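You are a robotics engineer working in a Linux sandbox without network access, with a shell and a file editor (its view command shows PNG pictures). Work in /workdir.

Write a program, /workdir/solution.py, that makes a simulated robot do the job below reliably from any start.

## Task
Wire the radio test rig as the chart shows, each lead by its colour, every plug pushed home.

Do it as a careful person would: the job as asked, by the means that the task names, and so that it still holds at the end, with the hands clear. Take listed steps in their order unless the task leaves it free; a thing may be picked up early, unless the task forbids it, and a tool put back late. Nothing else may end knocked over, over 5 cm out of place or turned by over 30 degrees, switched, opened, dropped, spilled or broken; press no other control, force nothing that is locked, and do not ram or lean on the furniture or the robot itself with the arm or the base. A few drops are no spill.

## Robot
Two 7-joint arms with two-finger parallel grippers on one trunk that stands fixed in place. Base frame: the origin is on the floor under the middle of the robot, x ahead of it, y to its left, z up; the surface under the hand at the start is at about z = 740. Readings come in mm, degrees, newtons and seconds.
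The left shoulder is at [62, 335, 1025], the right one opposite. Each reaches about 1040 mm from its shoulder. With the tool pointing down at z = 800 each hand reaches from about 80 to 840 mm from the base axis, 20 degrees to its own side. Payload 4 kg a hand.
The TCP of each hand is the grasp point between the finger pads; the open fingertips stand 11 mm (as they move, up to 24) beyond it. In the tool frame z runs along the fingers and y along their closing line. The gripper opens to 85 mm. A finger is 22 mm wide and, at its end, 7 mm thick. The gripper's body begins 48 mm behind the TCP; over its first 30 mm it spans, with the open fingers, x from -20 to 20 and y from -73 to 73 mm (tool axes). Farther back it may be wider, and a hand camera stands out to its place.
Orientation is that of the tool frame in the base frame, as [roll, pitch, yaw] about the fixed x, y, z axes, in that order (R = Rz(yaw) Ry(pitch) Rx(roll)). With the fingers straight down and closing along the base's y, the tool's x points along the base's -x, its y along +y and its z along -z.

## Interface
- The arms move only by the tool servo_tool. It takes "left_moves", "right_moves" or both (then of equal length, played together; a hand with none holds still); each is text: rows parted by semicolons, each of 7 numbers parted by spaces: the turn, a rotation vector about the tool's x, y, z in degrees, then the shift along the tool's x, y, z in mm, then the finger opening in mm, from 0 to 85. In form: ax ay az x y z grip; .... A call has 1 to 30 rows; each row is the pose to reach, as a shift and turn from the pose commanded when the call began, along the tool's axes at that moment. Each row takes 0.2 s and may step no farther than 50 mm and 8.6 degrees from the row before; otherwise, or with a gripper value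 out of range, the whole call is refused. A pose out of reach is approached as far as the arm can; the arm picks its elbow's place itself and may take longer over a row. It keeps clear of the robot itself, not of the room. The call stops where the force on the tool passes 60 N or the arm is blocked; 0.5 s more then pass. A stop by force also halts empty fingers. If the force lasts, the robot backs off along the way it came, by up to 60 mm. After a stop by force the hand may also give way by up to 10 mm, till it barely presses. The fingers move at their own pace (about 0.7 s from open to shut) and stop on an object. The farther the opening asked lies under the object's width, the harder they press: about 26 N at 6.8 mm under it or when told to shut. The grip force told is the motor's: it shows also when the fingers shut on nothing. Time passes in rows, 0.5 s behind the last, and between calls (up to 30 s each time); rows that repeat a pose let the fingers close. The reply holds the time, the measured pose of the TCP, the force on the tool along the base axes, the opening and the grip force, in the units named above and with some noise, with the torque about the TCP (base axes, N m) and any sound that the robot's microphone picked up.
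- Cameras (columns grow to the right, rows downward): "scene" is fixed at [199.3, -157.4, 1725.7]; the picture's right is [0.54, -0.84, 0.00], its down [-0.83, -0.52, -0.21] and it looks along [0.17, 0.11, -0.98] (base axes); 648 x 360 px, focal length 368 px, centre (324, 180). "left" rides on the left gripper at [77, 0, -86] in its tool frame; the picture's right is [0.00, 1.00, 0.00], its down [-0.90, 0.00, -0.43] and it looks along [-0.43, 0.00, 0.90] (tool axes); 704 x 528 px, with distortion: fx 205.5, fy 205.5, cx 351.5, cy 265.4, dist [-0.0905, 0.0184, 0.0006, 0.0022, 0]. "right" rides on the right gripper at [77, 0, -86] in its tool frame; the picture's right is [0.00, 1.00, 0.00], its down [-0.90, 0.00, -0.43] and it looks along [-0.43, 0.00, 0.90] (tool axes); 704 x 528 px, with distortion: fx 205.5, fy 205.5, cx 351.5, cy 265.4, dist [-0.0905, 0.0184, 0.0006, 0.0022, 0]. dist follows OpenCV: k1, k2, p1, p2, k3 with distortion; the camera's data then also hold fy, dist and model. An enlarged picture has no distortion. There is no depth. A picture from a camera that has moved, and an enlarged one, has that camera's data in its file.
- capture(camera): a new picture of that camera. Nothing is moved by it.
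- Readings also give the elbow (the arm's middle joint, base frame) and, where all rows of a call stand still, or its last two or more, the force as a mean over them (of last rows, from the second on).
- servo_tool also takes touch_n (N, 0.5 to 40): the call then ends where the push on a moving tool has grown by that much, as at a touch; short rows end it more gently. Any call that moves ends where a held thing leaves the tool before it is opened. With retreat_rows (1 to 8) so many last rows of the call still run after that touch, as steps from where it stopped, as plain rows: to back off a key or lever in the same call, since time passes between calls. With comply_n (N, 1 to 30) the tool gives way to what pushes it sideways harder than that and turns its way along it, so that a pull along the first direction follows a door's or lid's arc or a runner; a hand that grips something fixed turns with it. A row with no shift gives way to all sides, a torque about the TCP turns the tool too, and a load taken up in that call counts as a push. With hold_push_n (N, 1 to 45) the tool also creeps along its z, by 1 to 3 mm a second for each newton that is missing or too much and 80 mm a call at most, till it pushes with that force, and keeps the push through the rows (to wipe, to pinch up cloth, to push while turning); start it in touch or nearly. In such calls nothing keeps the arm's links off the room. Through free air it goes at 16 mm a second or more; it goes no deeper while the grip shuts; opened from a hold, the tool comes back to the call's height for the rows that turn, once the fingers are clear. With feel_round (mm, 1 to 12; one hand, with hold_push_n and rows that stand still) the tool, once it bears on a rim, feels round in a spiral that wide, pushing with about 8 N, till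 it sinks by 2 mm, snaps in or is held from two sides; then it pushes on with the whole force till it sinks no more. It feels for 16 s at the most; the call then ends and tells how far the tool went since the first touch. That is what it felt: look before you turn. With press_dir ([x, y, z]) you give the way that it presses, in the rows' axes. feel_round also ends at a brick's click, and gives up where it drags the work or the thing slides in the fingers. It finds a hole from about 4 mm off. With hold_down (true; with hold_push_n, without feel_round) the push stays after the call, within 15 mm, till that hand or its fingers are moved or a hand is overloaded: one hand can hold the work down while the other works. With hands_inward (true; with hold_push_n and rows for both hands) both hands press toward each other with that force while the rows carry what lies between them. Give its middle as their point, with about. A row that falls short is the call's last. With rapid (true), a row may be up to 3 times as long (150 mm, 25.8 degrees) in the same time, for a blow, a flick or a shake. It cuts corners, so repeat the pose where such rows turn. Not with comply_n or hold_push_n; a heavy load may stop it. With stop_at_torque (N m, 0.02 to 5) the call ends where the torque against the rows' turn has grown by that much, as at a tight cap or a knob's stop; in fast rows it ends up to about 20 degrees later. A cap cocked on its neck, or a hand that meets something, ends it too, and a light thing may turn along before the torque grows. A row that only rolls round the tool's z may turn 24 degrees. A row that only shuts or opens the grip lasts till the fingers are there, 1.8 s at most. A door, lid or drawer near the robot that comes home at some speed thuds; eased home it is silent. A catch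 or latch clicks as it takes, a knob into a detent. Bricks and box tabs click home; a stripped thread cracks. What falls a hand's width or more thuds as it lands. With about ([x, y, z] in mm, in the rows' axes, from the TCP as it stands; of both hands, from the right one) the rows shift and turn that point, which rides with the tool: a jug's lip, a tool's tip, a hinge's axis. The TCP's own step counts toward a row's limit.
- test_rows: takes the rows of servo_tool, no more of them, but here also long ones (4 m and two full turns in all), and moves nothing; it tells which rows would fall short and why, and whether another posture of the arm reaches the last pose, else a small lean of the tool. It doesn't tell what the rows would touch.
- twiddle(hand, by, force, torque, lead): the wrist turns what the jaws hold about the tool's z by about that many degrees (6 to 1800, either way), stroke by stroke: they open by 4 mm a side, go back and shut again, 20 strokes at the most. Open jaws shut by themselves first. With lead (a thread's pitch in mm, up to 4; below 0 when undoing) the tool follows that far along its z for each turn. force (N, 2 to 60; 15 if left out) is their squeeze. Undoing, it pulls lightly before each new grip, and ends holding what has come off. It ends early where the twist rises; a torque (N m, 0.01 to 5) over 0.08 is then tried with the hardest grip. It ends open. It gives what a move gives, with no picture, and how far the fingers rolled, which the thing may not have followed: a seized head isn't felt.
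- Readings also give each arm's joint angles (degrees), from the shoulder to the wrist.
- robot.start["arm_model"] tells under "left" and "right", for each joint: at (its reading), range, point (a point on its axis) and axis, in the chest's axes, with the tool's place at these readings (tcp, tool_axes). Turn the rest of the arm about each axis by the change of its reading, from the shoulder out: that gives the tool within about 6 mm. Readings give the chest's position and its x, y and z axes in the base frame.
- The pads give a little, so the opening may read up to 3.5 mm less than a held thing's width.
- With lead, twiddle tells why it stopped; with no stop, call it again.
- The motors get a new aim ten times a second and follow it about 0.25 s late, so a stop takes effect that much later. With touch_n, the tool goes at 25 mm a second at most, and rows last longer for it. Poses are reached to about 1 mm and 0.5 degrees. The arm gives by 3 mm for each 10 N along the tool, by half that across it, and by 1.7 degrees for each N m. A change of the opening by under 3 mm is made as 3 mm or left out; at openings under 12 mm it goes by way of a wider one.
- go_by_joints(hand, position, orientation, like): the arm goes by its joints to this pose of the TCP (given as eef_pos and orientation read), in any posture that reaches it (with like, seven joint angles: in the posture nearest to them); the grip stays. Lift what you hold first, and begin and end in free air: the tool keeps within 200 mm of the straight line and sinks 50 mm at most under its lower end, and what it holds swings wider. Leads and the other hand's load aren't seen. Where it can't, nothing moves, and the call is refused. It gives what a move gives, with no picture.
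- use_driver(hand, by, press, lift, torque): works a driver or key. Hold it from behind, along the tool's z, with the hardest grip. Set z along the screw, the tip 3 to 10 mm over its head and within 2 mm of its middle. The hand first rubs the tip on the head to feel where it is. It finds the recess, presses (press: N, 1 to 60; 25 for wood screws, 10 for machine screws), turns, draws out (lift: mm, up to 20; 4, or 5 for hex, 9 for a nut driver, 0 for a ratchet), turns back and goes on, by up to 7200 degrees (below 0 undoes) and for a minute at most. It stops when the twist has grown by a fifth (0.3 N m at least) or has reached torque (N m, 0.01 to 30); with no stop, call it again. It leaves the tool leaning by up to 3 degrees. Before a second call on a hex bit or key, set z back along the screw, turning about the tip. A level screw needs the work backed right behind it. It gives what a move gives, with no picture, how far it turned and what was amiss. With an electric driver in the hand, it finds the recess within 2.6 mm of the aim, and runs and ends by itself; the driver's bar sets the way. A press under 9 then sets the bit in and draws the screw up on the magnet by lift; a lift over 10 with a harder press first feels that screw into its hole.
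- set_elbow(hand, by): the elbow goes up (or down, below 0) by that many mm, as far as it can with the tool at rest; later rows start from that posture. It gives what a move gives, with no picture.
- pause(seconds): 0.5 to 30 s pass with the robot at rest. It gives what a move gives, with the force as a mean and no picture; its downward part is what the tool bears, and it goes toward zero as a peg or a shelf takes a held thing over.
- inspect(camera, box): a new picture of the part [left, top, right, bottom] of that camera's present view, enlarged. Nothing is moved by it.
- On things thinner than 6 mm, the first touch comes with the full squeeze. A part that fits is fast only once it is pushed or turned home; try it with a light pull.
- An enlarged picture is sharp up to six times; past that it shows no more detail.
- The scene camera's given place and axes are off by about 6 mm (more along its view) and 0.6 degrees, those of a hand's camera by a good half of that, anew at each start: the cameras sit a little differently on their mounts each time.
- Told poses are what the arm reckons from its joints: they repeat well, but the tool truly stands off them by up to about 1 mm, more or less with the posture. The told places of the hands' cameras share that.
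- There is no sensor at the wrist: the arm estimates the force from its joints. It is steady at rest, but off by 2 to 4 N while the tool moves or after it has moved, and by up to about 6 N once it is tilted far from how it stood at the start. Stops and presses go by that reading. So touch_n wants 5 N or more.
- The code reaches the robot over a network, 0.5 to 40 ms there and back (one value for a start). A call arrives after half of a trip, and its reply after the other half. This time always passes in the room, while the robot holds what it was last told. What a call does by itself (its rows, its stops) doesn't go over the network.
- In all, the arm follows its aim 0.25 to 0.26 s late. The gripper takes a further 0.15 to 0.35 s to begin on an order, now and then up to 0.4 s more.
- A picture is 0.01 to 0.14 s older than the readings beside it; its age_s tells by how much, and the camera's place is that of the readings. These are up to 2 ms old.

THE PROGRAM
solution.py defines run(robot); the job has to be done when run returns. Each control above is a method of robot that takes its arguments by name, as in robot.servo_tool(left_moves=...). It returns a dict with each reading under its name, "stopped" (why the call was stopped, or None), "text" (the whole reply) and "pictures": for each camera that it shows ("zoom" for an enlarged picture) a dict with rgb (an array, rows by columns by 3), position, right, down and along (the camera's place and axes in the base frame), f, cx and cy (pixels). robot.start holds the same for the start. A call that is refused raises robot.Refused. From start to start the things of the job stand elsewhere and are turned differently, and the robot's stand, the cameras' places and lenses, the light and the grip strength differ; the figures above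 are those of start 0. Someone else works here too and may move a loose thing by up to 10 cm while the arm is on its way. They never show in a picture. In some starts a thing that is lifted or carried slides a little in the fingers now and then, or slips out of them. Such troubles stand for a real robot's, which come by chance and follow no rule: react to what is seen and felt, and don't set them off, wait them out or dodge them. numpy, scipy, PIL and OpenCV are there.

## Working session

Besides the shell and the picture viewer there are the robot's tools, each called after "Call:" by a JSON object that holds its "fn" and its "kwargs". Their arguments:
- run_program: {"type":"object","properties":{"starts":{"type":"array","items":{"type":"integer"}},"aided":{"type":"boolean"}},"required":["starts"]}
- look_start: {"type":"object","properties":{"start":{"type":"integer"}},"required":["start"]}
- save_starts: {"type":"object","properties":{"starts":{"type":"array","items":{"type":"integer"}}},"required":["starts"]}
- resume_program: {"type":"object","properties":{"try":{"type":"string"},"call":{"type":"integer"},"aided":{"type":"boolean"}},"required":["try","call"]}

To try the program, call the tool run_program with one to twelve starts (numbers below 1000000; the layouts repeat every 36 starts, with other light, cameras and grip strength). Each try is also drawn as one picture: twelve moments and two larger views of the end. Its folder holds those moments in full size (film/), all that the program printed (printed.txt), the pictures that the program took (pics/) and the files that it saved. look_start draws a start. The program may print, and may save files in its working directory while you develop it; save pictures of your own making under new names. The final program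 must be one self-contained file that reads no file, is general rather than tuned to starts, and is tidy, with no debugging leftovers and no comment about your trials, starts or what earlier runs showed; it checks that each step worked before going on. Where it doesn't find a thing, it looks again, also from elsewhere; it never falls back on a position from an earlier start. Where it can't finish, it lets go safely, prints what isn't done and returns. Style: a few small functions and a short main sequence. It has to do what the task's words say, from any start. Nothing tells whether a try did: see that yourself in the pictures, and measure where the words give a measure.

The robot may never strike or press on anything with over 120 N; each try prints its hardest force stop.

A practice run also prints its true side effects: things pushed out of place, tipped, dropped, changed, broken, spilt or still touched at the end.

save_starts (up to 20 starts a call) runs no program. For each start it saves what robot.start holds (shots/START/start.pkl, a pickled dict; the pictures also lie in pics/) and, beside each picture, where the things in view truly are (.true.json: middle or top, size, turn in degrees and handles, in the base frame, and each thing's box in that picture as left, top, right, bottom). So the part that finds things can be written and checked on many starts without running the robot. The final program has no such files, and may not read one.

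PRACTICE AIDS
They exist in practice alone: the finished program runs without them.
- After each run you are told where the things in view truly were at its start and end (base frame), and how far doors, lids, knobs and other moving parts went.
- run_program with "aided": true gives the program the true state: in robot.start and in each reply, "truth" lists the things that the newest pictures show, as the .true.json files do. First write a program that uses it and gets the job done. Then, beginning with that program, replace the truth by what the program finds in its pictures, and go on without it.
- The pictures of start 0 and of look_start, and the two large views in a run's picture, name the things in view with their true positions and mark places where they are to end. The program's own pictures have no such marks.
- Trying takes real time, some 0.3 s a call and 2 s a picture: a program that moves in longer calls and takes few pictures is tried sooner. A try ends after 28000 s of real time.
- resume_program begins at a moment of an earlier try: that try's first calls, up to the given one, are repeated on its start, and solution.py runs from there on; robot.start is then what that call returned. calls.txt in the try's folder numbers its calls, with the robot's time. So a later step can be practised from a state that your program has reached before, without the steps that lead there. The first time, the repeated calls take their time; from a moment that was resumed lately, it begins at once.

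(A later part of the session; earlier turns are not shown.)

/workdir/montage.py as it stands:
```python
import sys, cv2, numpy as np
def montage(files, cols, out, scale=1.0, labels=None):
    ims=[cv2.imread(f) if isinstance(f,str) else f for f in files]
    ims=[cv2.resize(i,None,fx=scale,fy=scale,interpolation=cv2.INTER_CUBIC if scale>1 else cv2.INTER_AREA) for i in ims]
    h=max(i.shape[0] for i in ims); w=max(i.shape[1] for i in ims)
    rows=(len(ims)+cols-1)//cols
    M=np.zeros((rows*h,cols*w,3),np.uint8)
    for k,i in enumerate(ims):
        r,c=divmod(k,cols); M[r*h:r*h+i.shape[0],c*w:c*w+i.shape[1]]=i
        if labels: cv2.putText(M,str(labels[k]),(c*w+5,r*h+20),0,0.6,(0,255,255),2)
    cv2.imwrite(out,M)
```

Call:
{"fn": "resume_program", "kwargs": {"try": "020_start21774", "call": 575}}

```text
start 21774: the program ran to its end; ended at 1060 s after 92 calls; force stops 0; side effects: none; picture: runs/025_start21774/film.png
truly, at the start (base frame, mm): yellow lead middle [337.0, -130.0, 742.0]; yellow plug middle [424.0, -81.0, 744.0], turned -73.0 degrees; yellow plug middle [437.0, -121.0, 744.0], turned -73.0 degrees; blue lead middle [280.0, 147.0, 742.0]; blue plug middle [378.0, 171.0, 744.0], turned -88.0 degrees; blue plug middle [379.0, 129.0, 744.0], turned -88.0 degrees; white lead middle [252.0, -221.0, 742.0]; white plug middle [351.0, -235.0, 744.0], turned -110.0 degrees; white plug middle [337.0, -274.0, 744.0], turned -110.0 degrees; green lead middle [317.0, -45.0, 742.0]; green plug middle [404.0, 6.0, 744.0], turned -71.0 degrees; green plug middle [417.0, -34.0, 744.0], turned -71.0 degrees; red lead middle [253.0, 25.0, 742.0]; red plug middle [351.0, 42.0, 744.0], turned -92.0 degrees; red plug middle [350.0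, 0.0, 744.0], turned -92.0 degrees; orange lead middle [240.0, -77.0, 743.0]
truly, at the end (base frame, mm): yellow lead middle [248.0, 25.0, 744.0]; yellow plug middle [299.0, 14.0, 747.0], turned -177.0 degrees; yellow plug middle [294.0, -77.0, 746.0], turned 169.0 degrees; blue lead middle [373.0, 86.0, 753.0]; blue plug middle [458.0, 180.0, 767.0], turned -90.0 degrees; blue plug middle [458.0, -9.0, 767.0], turned -90.0 degrees; white lead middle [375.0, -103.0, 755.0]; white plug middle [458.0, -170.0, 767.0], turned -90.0 degrees; white plug middle [458.0, -36.0, 767.0], turned -90.0 degrees; green lead middle [366.0, 3.0, 751.0]; green plug middle [458.0, 70.0, 767.0], turned -90.0 degrees; green plug middle [458.0, -63.0, 767.0], turned -90.0 degrees; red lead middle [387.0, -185.0, 756.0]; red plug middle [458.0, -280.0, 767.0], turned -90.0 degrees; red plug middle [458.0, -90.0, 767.0], turned -90.0 degrees; orange lead middle [329.0, -236.0, 756.0]
Not plugged in: test
```

```bash
cd /workdir && grep -E "down|rolled|mv" runs/025_start21774/log.txt | cut -c1-200; python3 - <<'E'
from montage import montage
import glob
fs=sorted(glob.glob('runs/025_start21774/tw*.jpg'))
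montage(fs,4,'v/a.png',0.4,labels=[f[-9:-4] for f in fs])
E
```

```text
  rolled yellow 50 left 8 9.1 True [ 223.9  -43.1 1129. ] [  67.   76.  -21.   46. -144. -110.  -83.]
  rolled yellow -50 right 2 9.1 True [  25.    69.9 1150.9] [ 96.  72.  54.  85. 162. -83. -38.]
  rolled orange 50 right 2 9.1 True [ 395.  -315.1 1279. ] [  4.  53.   6. 108. 139. -68.  80.]
  rolled no reach orange -50
  rolled orange 65 right 2 9.1 True [ 440.  -247.9 1187.1] [ 13.  67.  16.  88. 142. -94.  88.]
  rolled no reach orange -65
```

View /workdir/v/a.png

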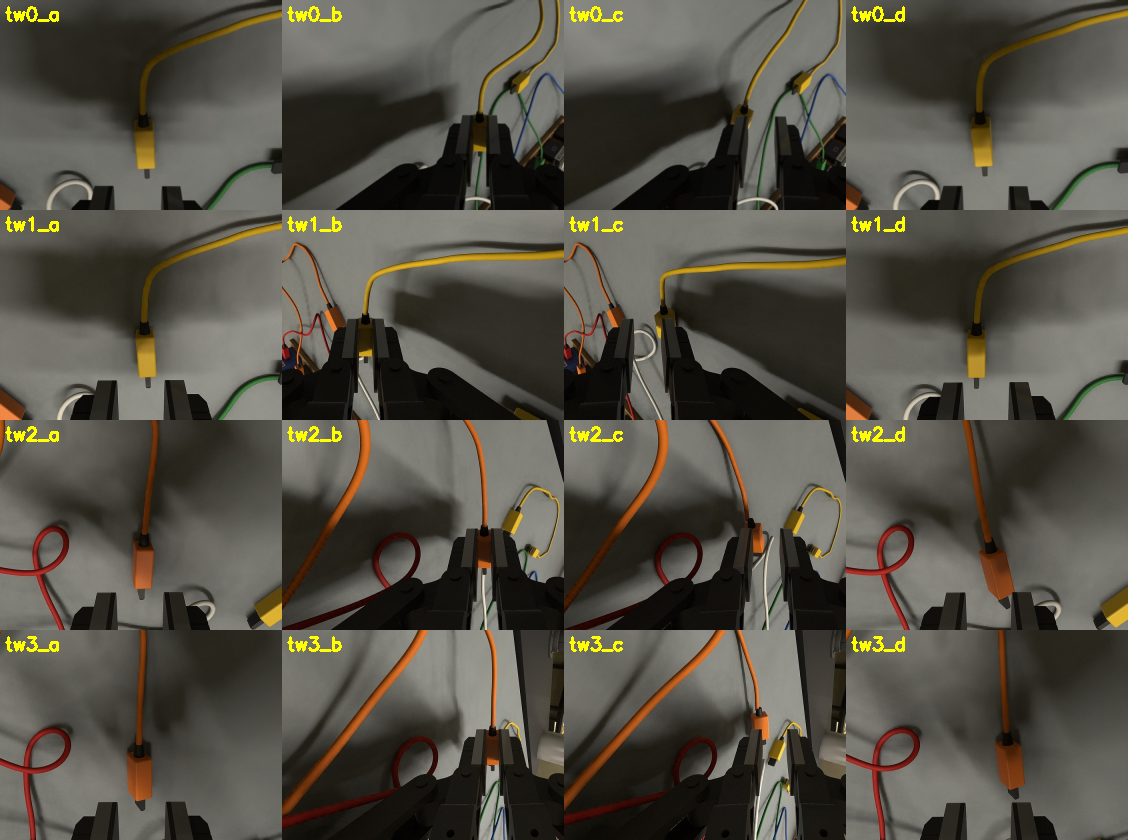

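```bash
cd /workdir && cat build.sh && wc -l src/* && cat src/a_core.py
```

```text
cd /workdir; python3 - <<'PY'
parts=[open('src/'+n).read().rstrip()+'\n\n\n' for n in ('a_core.py','b_rig.py','c_plugs.py','d_work.py','dev.py')]
open('solution.py','w').write(''.join(parts)); open('lib.py','w').write(''.join(parts))
PY
python3 -c "import solution"
  250 src/a_core.py
  103 src/b_rig.py
  165 src/c_plugs.py
  446 src/d_work.py
   32 src/dev.py
  996 total
"""Wire the radio test rig as its chart shows, with the hands' cameras as the only eyes."""
from collections import Counter, namedtuple
from itertools import combinations, permutations

import cv2
import numpy as np
from scipy.optimize import least_squares
from scipy.spatial.transform import Rotation

UP = np.array([0.0, 0.0, 1.0])
BENCH_Z = 740.0

# The rig's frame: origin amid the sockets on their front plane, x into them, y left, z up.
SOCKETS = {"AILERON": 230.0, "ELEVATOR": 175.0, "RUDDER": 120.0,
           "1": 67.5, "2": 40.5, "3": 13.5, "4": -13.5, "5": -40.5, "6": -67.5,
           "THROTTLE": -120.0, "GEAR": -175.0, "BATTERY": -230.0}
RECEIVER = tuple("123456")
GROUPS = (("AILERON", "ELEVATOR", "RUDDER"), RECEIVER, ("THROTTLE", "GEAR", "BATTERY"))
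SOCKET_HEIGHT = 27.0
RECEIVER_HEIGHT = 46.0

FINGERTIP = 24.5            # from the TCP, along the tool, with the fingers nearly shut
WRIST = 310.0               # from the TCP back to the wrist's middle
UPPER_ARM, FOREARM = 421.0, 314.0
REACH = (255.0, 705.0)      # comfortable span from the shoulder to the wrist
CROSSING = {"left": 150.0, "right": 170.0}      # how far each hand may go to the side of the parked arm
# Postures in which the hands may turn far both ways, with both elbows to the left, off the wall.
POSTURES = {"left": [-15, 10, -30, 95, -168, -80, -20], "right": [35, 20, 55, 90, 160, -80, 20]}


class Trouble(Exception):
    """A step did not work out."""


# ---------------------------------------------------------------- geometry

def turn(yaw=0.0, pitch=0.0, roll=0.0):
    return Rotation.from_euler("xyz", [roll, pitch, yaw], degrees=True).as_matrix()


def upright(yaw=0.0, lean=0.0, roll=0.0):
    """Tool axes with the fingers down, leaning toward the heading, and the camera behind them."""
    return turn(yaw, -lean, roll) @ np.diag([-1.0, 1.0, -1.0])


class Frame:
    """A place and its axes (the columns of a matrix)."""

    def __init__(self, at, axes):
        self.at, self.axes = np.array(at, float), np.array(axes, float)

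    def __call__(self, points):
        return self.at + np.asarray(points, float) @ self.axes.T

    def __matmul__(self, other):
        return Frame(self(other.at), self.axes @ other.axes)

    def local(self, points):
        return (np.asarray(points, float) - self.at) @ self.axes

    def inverse(self):
        return Frame(self.local(np.zeros(3)), self.axes.T)

    def moved(self, shift):
        return Frame(self.at + shift, self.axes)

    def nudged(self, change):
        """This frame after a shift (mm) and a turn (degrees) along its own axes."""
        return self @ Frame(change[:3], Rotation.from_rotvec(change[3:], degrees=True).as_matrix())

    def toward(self, other, share):
        """The frame that lies this share of the way to the other."""
        change = self.inverse() @ other
        return self.nudged(share * np.r_[change.at, Rotation.from_matrix(change.axes).as_rotvec(degrees=True)])

    @property
    def yaw(self):
        return np.degrees(np.arctan2(self.axes[1, 0], self.axes[0, 0]))


def offset(x=0.0, y=0.0, z=0.0):
    return Frame([x, y, z], np.eye(3))


def lattice(*values):
    return np.stack(np.meshgrid(*values, indexing="ij"), -1).reshape(-1, len(values)).astype(float)


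class View:
    """A picture with its camera, whose told place is corrected by the given error."""

    def __init__(self, picture, error=np.zeros(6)):
        self.rgb, self.f = picture["rgb"], picture["f"]
        self.centre = np.array([picture["cx"], picture["cy"]])
        self.radial = picture.get("dist", (0.0, 0.0))[:2]
        axes = np.array([picture["right"], picture["down"], picture["along"]]).T
        self.told = Frame(picture["position"], Rotation.from_matrix(axes).as_matrix())
        self.camera = self.told.nudged(error)

    def pixels(self, points):
        ahead = self.camera.local(points)
        flat = ahead[..., :2] / np.maximum(ahead[..., 2:], 1.0)
        r2 = flat[..., :1] ** 2 + flat[..., 1:] ** 2
        return self.centre + self.f * flat * (1 + self.radial[0] * r2 + self.radial[1] * r2 ** 2)

    def scale_at(self, point):
        return self.f / self.camera.local(point)[2]

    def on_level(self, pixel, z):
        """Where the pixel's ray meets the level z (for enlarged pictures, which have no distortion)."""
        ray = self.camera.axes @ np.r_[(pixel - self.centre) / self.f, 1]
        return self.camera.at + ray * (z - self.camera.at[2]) / ray[2]

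    def sample(self, image, points):
        """The values of an image of this view at a table of points."""
        return cv2.remap(image, self.pixels(points).astype(np.float32), None, cv2.INTER_LINEAR)

    def flatten(self, origin, down, right, shape):
        """The picture as it falls on a plane: origin is the first pixel, down and right are its steps."""
        rows, columns = np.mgrid[:shape[0], :shape[1]]
        return self.sample(self.rgb, origin + rows[..., None] * down + columns[..., None] * right)


# ---------------------------------------------------------------- hands

class Hand:
    """One arm: keeps its last readings and its camera's mounting error."""

    def __init__(self, robot, side):
        self.robot, self.side, self.sign = robot, side, 1 if side == "left" else -1
        self.model = robot.start["arm_model"][side]
        self.shoulder = np.add(robot.start["chest position"], self.model["point"][1])
        self.read(robot.start)
        self.grip = 85.0
        self.wide = View(robot.start["pictures"][side])
        self.mount = self.pose.inverse() @ self.wide.told
        self.error, self.rig = np.zeros(6), None
        self.home = Frame([400, 320 * self.sign, 1050], upright())

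    def read(self, reply):
        roll, pitch, yaw = reply[self.side + "_orientation"]
        self.pose = Frame(reply[self.side + "_eef_pos"], turn(yaw, pitch, roll))
        self.width = reply[self.side + "_grip_width"]
        self.force = np.array(reply[self.side + "_wrist_force"])
        self.joints = np.array(reply[self.side + "_joint angles"])
        self.elbow = np.array(reply[self.side + "_elbow"])
        self.stopped, self.text = reply["stopped"], reply["text"]

    def reaches(self, pose):
        """Whether the arm has this pose with its elbow bent and its wrist not straight."""
        arm = pose([0, 0, -WRIST]) - self.shoulder
        span = np.linalg.norm(arm)
        if not REACH[0] < span < REACH[1] or self.sign * pose.at[1] < -CROSSING[self.side]:
            return False
        forearm_dip = np.arccos((span ** 2 + FOREARM ** 2 - UPPER_ARM ** 2) / (2 * span * FOREARM)) - np.arcsin(arm[2] / span)
        tool_dip = np.arctan2(-pose.axes[2, 2], pose.axes[:2, 2] @ arm[:2] / np.linalg.norm(arm[:2]))
        return np.degrees(tool_dip - forearm_dip) > 12

    def rows(self, poses):
        steps = [self.pose.inverse() @ pose for pose in poses]
        rows = [[*Rotation.from_matrix(step.axes).as_rotvec(degrees=True), *step.at, self.grip] for step in steps]
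        return {self.side + "_moves": "; ".join(" ".join(f"{value:.3f}" for value in row) for row in rows)}

    def can_do(self, *poses):
        return "every row is in reach" in self.robot.test_rows(**self.rows(poses))["text"]

    def move(self, *poses, grip=None, step=35.0, rest=0, **options):
        """Go through the poses in straight lines, step mm a row. Tells whether nothing stopped the hand."""
        self.grip = self.grip if grip is None else grip
        path = [self.pose]
        for pose in poses:
            start = path[-1]
            spin = np.degrees(Rotation.from_matrix(start.axes.T @ pose.axes).magnitude())
            count = int(max(np.linalg.norm(pose.at - start.at) / step, spin / 8)) + 1
            path += [start.toward(pose, k / count) for k in range(1, count + 1)]
        path = (path[1:] or path) + path[-1:] * rest
        for first in range(0, len(path), 30):
            part = path[first:first + 30]
            self.read(self.robot.servo_tool(**self.rows(part), **options))
            logmove(self, part[-1])
            if self.stopped or "out of reach" in self.text:
                return False
        return True

    def go(self, *poses, **options):
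        if not self.move(*poses, **options):
            raise Trouble(f"the {self.side} hand did not get to its place")

    def rise(self, height):
        self.move(self.pose.moved(max(0.0, BENCH_Z + height - self.pose.at[2]) * UP), step=20, rest=1)

    def pose_at(self, joints):
        pose = Frame(self.model["tcp"], np.transpose(self.model["tool_axes"]))
        for k in reversed(range(7)):
            spin = np.multiply(self.model["axis"][k], joints[k] - self.model["at"][k])
            spin = Rotation.from_rotvec(spin, degrees=True).as_matrix()
            pose = Frame(self.model["point"][k] - spin @ self.model["point"][k], spin) @ pose
        return pose.moved(self.robot.start["chest position"])

    def swing(self, joints, pose=None):
        pose = pose or self.pose_at(joints)
        angles = Rotation.from_matrix(pose.axes).as_euler("xyz", degrees=True)
        self.read(self.robot.go_by_joints(hand=self.side, position=pose.at.tolist(),
                                          orientation=angles.tolist(), like=joints))

    def flip_wrist(self):
        """Go from the starting posture to the working one, by way of a straight wrist."""
        roll, way = float(np.sign(self.model["at"][6])), -self.sign
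        self.swing([15, -10, 15, 100, 0, 8, 160 * roll])
        self.swing([15, -10, 15, 100, 150 * way, -8, 10 * way * roll])
        self.swing(POSTURES[self.side], self.home)

    def park(self):
        self.move(self.pose.moved(max(0.0, BENCH_Z + 170 - self.pose.at[2]) * UP), self.home, step=45)
        if np.abs(self.joints - POSTURES[self.side]).max() > 45:
            log('   reposture', self.side, self.joints.round(0))
            self.swing(POSTURES[self.side], self.home)

    def look(self, frame, half):
        """An enlarged view of the box that reaches half (x, y, z) around the frame's origin."""
        corners = frame(lattice([-1, 1], [-1, 1], [-1, 1]) * half)
        self.wide.camera = (self.pose @ self.mount).nudged(self.error)
        pixels = self.wide.pixels(corners)
        size = np.array(self.wide.rgb.shape[1::-1])
        span = size * np.clip((np.ptp(pixels, axis=0) / size).max(), 1 / 6, 0.9)
        low = np.clip((pixels.min(0) + pixels.max(0) - span) / 2, 0, size - span)
        box = [int(value) for value in (*low, *(low + span))]
        return View(self.robot.inspect(camera=self.side, box=box)["pictures"]["zoom"], self.error)

    def eyeing(self, point, axes, distance):
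        """The pose with these axes from which the camera has the point straight ahead."""
        return Frame(point - axes @ self.mount([0, 0, distance]), axes)



def take_over(hands, hand):
    """Make this hand the first of the two, the one at work, and park the other."""
    if hands[0] is not hand:
        hands[0].park()
        hands.reverse()
    return hand


def choose_hand(hands, leans, route):
    """A hand and a lean with which all the poses of route(hand, lean) are in reach; that hand takes over."""
    for lean, hand in [(lean, hand) for lean in leans for hand in hands]:
        poses = route(hand, lean)
        if all(map(hand.reaches, poses)) and take_over(hands, hand).can_do(*poses):
            return hand, lean
    raise Trouble("no hand reaches there")
```

```bash
cd /workdir && cat src/b_rig.py
```

```text
# ---------------------------------------------------------------- the rig

def receiver_template():
    """The receiver's top, a mm a pixel, from its back edge to its front edge."""
    top = np.full((4 * 52, 4 * 166), 70, np.uint8)
    for name in "123456":
        cv2.putText(top, name, (int(4 * (83 - SOCKETS[name]) - 35), 4 * 49), cv2.FONT_HERSHEY_SIMPLEX, 3.4, 235, 12)
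    top[4 * 9:4 * 15, 4 * 14:4 * 152] = 120
    return cv2.resize(top, None, fx=0.25, fy=0.25, interpolation=cv2.INTER_AREA)


def spot_rig(view, middle):
    """The rig's frame to a few mm, by the digits on the receiver's top, and how well they matched."""
    template, found = receiver_template(), []
    for yaw in range(-20, 21, 4):
        sheet = Frame(middle, turn(yaw)) @ Frame([250, 300, 0], np.eye(3))
        top = view.flatten(sheet.at, -sheet.axes[:, 0], -sheet.axes[:, 1], (500, 600))
        match = cv2.matchTemplate(cv2.cvtColor(top, cv2.COLOR_RGB2GRAY), template, cv2.TM_CCOEFF_NORMED)
        _, score, _, (column, row) = cv2.minMaxLoc(match)
        found.append((score, Frame(sheet([-row - 54, -column - 82.5, SOCKET_HEIGHT - RECEIVER_HEIGHT]), sheet.axes)))
    return max(found, key=lambda entry: entry[0])


def find_rig(hands):
    left, right = hands
    for hand, x, y in ((right, 450, -100), (right, 520, -200), (left, 450, 100), (right, 350, -100)):
        hand.move(Frame([x, y, 1060], upright(0, 12)), rest=1)
        middle = np.array([x + 130, y, BENCH_Z + RECEIVER_HEIGHT])
        score, rig = spot_rig(hand.look(Frame(middle, np.eye(3)), [180, 240, 0]), middle)
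        log('rig', score, rig.at, rig.yaw)
        if score > 0.5:
            return rig
        hand.park()
    raise Trouble("the rig was not found")


def socket_at(rig, name):
    return rig @ Frame([0, SOCKETS[name], 0], np.eye(3))


def group_at(rig, group):
    return rig @ Frame([0, np.mean([SOCKETS[name] for name in group]), 0], np.eye(3))


def peak(scores):
    """The row and column of the highest score, to a fraction of a pixel, and that score."""
    _, best, _, (column, row) = cv2.minMaxLoc(scores)
    rows, columns = np.mgrid[:scores.shape[0], :scores.shape[1]]
    weight = np.maximum(scores - best + 0.1, 0) * (np.hypot(rows - row, columns - column) < 6)
    return np.array([(rows * weight).sum(), (columns * weight).sum()]) / weight.sum(), best


def spot_socket(view, socket, slack):
    """Where the socket's light frame shows on the front plane, within slack mm, and how well it matched."""
    template = np.zeros((64, 112), np.float32)
    template[6:-6, 6:-6], template[11:-11, 11:-11] = 1, 0
    template = cv2.GaussianBlur(template, (0, 0), 1.5)[:, 2:-2]
    shape = np.add(template.shape, int(20 * slack))
    down, right = -0.1 * socket.axes[:, 2], -0.1 * socket.axes[:, 1]
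    origin = socket.at - (shape[0] - 1) / 2 * down - (shape[1] - 1) / 2 * right
    front = view.flatten(origin, down, right, shape).min(-1).astype(np.float32)
    (row, column), score = peak(cv2.matchTemplate(front, template, cv2.TM_CCOEFF_NORMED))
    return socket.at + (row - 10 * slack) * down + (column - 10 * slack) * right, score


def calibrate(hand, rig):
    """Look at the sockets from all round; this gives the camera's error and the rig's exact frame."""
    seen = []

    def misses(change):
        result = [change[:6] / [30, 30, 30, 3, 3, 3]]
        for view, names, pixels in seen:
            view.camera = view.told.nudged(change[:6])
            fitted = rig.nudged(np.r_[change[6:9], 0, 0, change[9]])
            result.append((view.pixels([socket_at(fitted, name).at for name in names]) - pixels).ravel() * 200 / view.f)
        return np.concatenate(result + [change[6:] / 300])

    change, fitted = np.zeros(10), rig
    near, far = GROUPS[1 - hand.sign], GROUPS[1 + hand.sign]
    for wish, yaw, lean, roll, distance in (
            (RECEIVER, 0, 20, 0, 200), (RECEIVER, 0, 20, 0, 280), (RECEIVER, 35, 25, -10, 190), (RECEIVER, 0, 42, 0, 180),
            (RECEIVER, -35, 25, 10, 190), (RECEIVER, 0, 10, -15, 190), (RECEIVER, 0, 10, 15, 190),
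            (far, -20 * hand.sign, 25, 0, 210), (near, 0, 15, 0, 190)):
        poses = {group: hand.eyeing(group_at(fitted, group).at, upright(rig.yaw + yaw, lean, roll), distance)
                 for group in (wish, near)}
        group = next((group for group in poses if hand.reaches(poses[group])), None)
        if group is None:
            continue
        middle, pose = group_at(fitted, group), poses[group]
        hand.move(pose, rest=2)
        view = hand.look(middle, [5, 80, 12])
        spots = {name: spot_socket(view, socket_at(fitted, name), 6 if len(seen) > 2 else 10) for name in group}
        names = [name for name in spots if spots[name][1] > 0.55]
        log('cal', hand.side, yaw, lean, roll, np.round([s[1] for s in spots.values()], 2), fitted.local([s[0] for s in spots.values()])[[0, -1], 1:].round(1).ravel(), 'short', np.linalg.norm(hand.pose.at - pose.at))
        if len(names) > len(group) / 2:
            seen.append((view, names, view.pixels([spots[name][0] for name in names])))
            change = least_squares(misses, change, loss="soft_l1", f_scale=0.3).x
            hand.error, fitted = change[:6], rig.nudged(np.r_[change[6:9], 0, 0, change[9]])
    log('calibrated', hand.side, change[:6].round(2), fitted.at.round(2), round(fitted.yaw, 2), 'rms', np.std(misses(change)[6:-4]).round(3), len(seen))
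    if len(seen) < 4:
        raise Trouble("the rig's sockets were not seen")
    return fitted
```

```bash
cd /workdir && cat src/c_plugs.py
```

```text
# ---------------------------------------------------------------- seeing plugs

# A plug's frame: origin amid the body's front face, x along the nose. Home, it is its socket's frame.
PLUG_LENGTH, PLUG_WIDTH, PLUG_HEIGHT = 22.0, 12.0, 9.0
HUES = {"red": (-14, 12), "orange": (12, 34), "yellow": (34, 75), "green": (90, 165), "blue": (195, 250)}
COLOURS = (*HUES, "white")
CABLE, CABLE_LENGTH = 3.0, 330.0


def rounded_box(back, front, width, height, chamfer):
    half = np.array([front - back, width, height]) / 2
    corners = lattice([-1, 1], [-1, 1], [-1, 1])
    return np.concatenate([corners * (half - chamfer * (1 - axis)) for axis in np.eye(3)]) + [(front + back) / 2, 0, 0]


def ring(x, radius):
    angles = np.linspace(0, 2 * np.pi, 16, endpoint=False)
    return np.c_[np.full(16, x), radius * np.cos(angles), radius * np.sin(angles)]


PLUG_PARTS = (rounded_box(0, 8, 7.6, 3, 0.3),
              rounded_box(-PLUG_LENGTH, 0, PLUG_WIDTH, PLUG_HEIGHT, 0.6),
              np.r_[ring(-22, 2.6), ring(-28, 1.9)],
              np.r_[ring(-28, 1.5), ring(-30, 1.5)])


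def colour_masks(view):
    """For each lead's colour, and for black, the pixels that have it, judged against the bench around them."""
    small = cv2.resize(view.rgb, None, fx=120 / view.f, fy=120 / view.f, interpolation=cv2.INTER_AREA)
    bench = cv2.resize(cv2.medianBlur(small, 25), view.rgb.shape[1::-1]).astype(np.float32)
    cast = np.median((bench / (bench.mean(-1, keepdims=True) + 1)).reshape(-1, 3), axis=0)
    ratio = (cv2.GaussianBlur(view.rgb, (0, 0), 0.7) + np.float32(4)) / (cast * bench.mean(-1, keepdims=True) + 4)
    hue, saturation, value = cv2.split(cv2.cvtColor(ratio.astype(np.float32), cv2.COLOR_RGB2HSV))
    masks = {name: ((hue - low) % 360 < high - low) & (saturation > 0.2) & (value > 0.35) for name, (low, high) in HUES.items()}
    masks["orange"] |= masks["yellow"] & (hue < 47) & (view.rgb[..., 0] > 240)      # overexposed, it turns yellowish
    masks["white"] = (saturation < 0.2) & (value > np.clip(0.5 + 125 / (bench.mean(-1) + 1), 1.1, 1.3))
    masks["black"] = (saturation < 0.4) & (value < 0.65)
    return {name: cv2.blur(mask.astype(np.float32), (5, 5)) for name, mask in masks.items()}


def placed(plug, changes, points):
    """Where these points of the plug lie after each of many changes of its pose."""
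    spins = Rotation.from_rotvec(changes[:, 3:], degrees=True).as_matrix()
    middle = np.array([-PLUG_LENGTH / 2, 0, 0])
    return plug((points - middle) @ spins.transpose(0, 2, 1) + middle + changes[:, None, :3])


def shifted(plug, change):
    middle = Frame([-PLUG_LENGTH / 2, 0, 0], np.eye(3))
    return (plug @ middle).nudged(change) @ middle.inverse()


def likeness(view, masks, colour, plug, changes):
    """How well the colours fit a plug in each pose: 1 for body, boot and cable in place and nothing more."""
    def share(name, *values):
        return view.sample(masks[name], placed(plug, changes, lattice(*values)))
    return (0.6 * share(colour, [-19, -15, -11, -7, -3], [-4, 0, 4], [2]).mean(1)
            - 0.3 * share(colour, [-19, -11, -3], [-10, 10], [0]).mean(1)
            - 0.3 * share(colour, [5, 7, 12], [-2, 0, 2], [1]).mean(1)
            + 0.2 * share("black", [-25, -26.5], [0], [0]).mean(1)
            + 0.2 * share(colour, [-32, -33.5], [-1.5, 0, 1.5], [-0.5]).reshape(-1, 2, 3).max(2).mean(1))


def outline(view, plug):
    """Points of the plug that lie on the visible outlines of its parts, with the outline's normal in the picture."""
    points, normals, nearer = [], [], []
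    behind = plug.local(view.camera.at)[0] < -PLUG_LENGTH / 2
    for part in PLUG_PARTS[::-1 if behind else 1]:
        pixels = view.pixels(plug(part)).astype(np.float32)
        hull = cv2.convexHull(pixels, returnPoints=False).ravel()
        for a, b in zip(hull, np.roll(hull, -1)):
            along = pixels[b] - pixels[a]
            count = int(round(np.linalg.norm(along) / view.scale_at(plug.at) / 0.5))
            for share in (np.arange(count) + 0.5) / max(count, 1):
                pixel = tuple(map(float, pixels[a] + share * along))
                if all(cv2.pointPolygonTest(other, pixel, False) < 0 for other in nearer):
                    points.append(part[a] + share * (part[b] - part[a]))
                    normals.append(np.array([along[1], -along[0]]) / np.linalg.norm(along))
        nearer.append(pixels[hull])
    return np.array(points), np.array(normals, np.float32)


def edge_scores(view, plug, changes, blur):
    """How well the plug's outline lies on the picture's edges after each of many changes of its pose."""
    points, normals = outline(view, plug)
    pixels = view.pixels(placed(plug, changes, points)).astype(np.float32)
    (left, top), (right, bottom) = [np.clip(edge, 0, view.rgb.shape[1::-1]).astype(int)
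                                    for edge in (pixels.min((0, 1)) - 20, pixels.max((0, 1)) + 20)]
    if right <= left or bottom <= top:
        return np.zeros(len(changes))
    sigma = max(blur * view.scale_at(plug.at), 0.8)
    light = cv2.GaussianBlur(np.log(view.rgb[top:bottom, left:right] + np.float32(12)), (0, 0), sigma)
    pixels -= np.float32([left, top])
    across = sum(cv2.remap(cv2.Sobel(light, -1, 1 - axis, axis, scale=sigma / 8), pixels, None, cv2.INTER_LINEAR)
                 * normals[:, axis, None] for axis in (0, 1))
    strength = np.sqrt(np.einsum("ijk,ijk->ij", across, across))
    return (strength / (strength + 0.15)).mean(1)


def scatter(count, spans):
    """So many changes of a pose within the spans (x, y, z, roll, pitch, yaw); the first is no change."""
    return np.r_[np.zeros((1, 6)), np.random.default_rng(0).uniform(-1, 1, (count, 6)) * spans]


def fit_plug(views, plug, spans):
    """The pose within the spans whose outline lies best on the pictures' edges, and its score."""
    changes = scatter(30 * 2 ** np.count_nonzero(spans) + 300, spans)
    for shrink, blur in ((1, 0.6), (0.5, 0.4), (0.25, 0.3), (0.12, 0.2), (0.05, 0.15)):
        scores = np.mean([edge_scores(view, plug, changes * shrink, blur) for view in views], axis=0)
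        plug = shifted(plug, changes[scores.argmax()] * shrink)
    return plug, scores.max()


def spot_plugs(view, masks, colour):
    """The plugs of this colour that lie on the bench, the likeliest first, each with its likeness."""
    thickness = cv2.distanceTransform(np.uint8(masks[colour] > 0.5), cv2.DIST_L2, 5)
    steps = np.arange(-4.5, 5, 1.5)
    changes, found = lattice(steps, steps, [0], [0], [0], range(-180, 180, 10)), []
    while True:
        _, radius, _, pixel = cv2.minMaxLoc(thickness)
        middle = view.on_level(pixel, BENCH_Z + PLUG_HEIGHT / 2)
        scale = view.scale_at(middle)
        if radius < max(3 * scale, 2):
            return sorted(found, key=lambda entry: -entry[0])
        cv2.circle(thickness, pixel, int(max(8 * scale, radius)), 0, -1)
        if radius < 14 * scale:
            plug = Frame(middle + [PLUG_LENGTH / 2, 0, 0], np.eye(3))
            scores = likeness(view, masks, colour, plug, changes)
            found.append((scores.max(), shifted(plug, changes[scores.argmax()])))


def trace_cable(view, masks, colour, plug):
    """The plug's cable up to the lead's middle, as points 5 mm apart; it may pass under other things."""
    gain = np.maximum(masks[colour], 0.5 * sum(masks.values()).clip(0, 1))
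    gain = cv2.GaussianBlur(gain, (0, 0), 0.7 * view.scale_at(plug.at))
    bends = np.radians(np.arange(-28, 29, 4))
    paths = view.on_level(view.pixels(plug([-30, 0, 0])), BENCH_Z + CABLE / 2)[None, None]
    headings, scores = np.radians([plug.yaw + 180]), np.zeros(1)
    for _ in range(33):
        parent, bend = np.repeat(np.arange(len(paths)), len(bends)), np.tile(bends, len(paths))
        headings = headings[parent] + bend
        steps = np.c_[np.cos(headings), np.sin(headings), 0 * headings][:, None] * np.array([[2.5], [5.0]])
        ahead = paths[parent, -1:] + steps
        scores = scores[parent] + view.sample(gain, ahead).mean(1) - 1.5 * bend ** 2
        order = np.argsort(-scores)
        _, distinct = np.unique(np.c_[ahead[:, 1, :2], 10 * headings].round()[order], axis=0, return_index=True)
        best = order[np.sort(distinct)[:150]]
        paths, headings, scores = np.concatenate([paths[parent], ahead[:, 1:]], 1)[best], headings[best], scores[best]
    return paths[0]


def lying_over(view, masks, colour, plug, cable):
    """The leads that lie across this plug or its cable, each with the points where it does."""
    points = np.r_[plug(lattice(range(-30, 0), [-3, 0, 3], [3])), np.linspace(cable[:-1], cable[1:], 5, False).reshape(-1, 3)]
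    hidden = view.sample(masks[colour], points[None])[0] < 0.3
    covers = {other: points[hidden & (view.sample(masks[other], points[None])[0] > 0.6)] for other in COLOURS}
    return {other: points for other, points in covers.items() if len(points)}


def covered(view, masks, colour, plug):
    """Whether another lead lies on the plug's body or nose."""
    foreign = sum(masks[other] for other in COLOURS if other != colour).clip(0, 1) * (1 - masks[colour])
    body, nose = lattice(range(-21, -1), np.arange(-4.5, 5), [4.5]), lattice(range(3, 9), range(-3, 4), [1.5])
    return (view.sample(foreign, plug(body)[None]).mean() > 0.14
            or view.sample(foreign * (1 - masks["black"]), plug(nose)[None]).mean() > 0.3)
```

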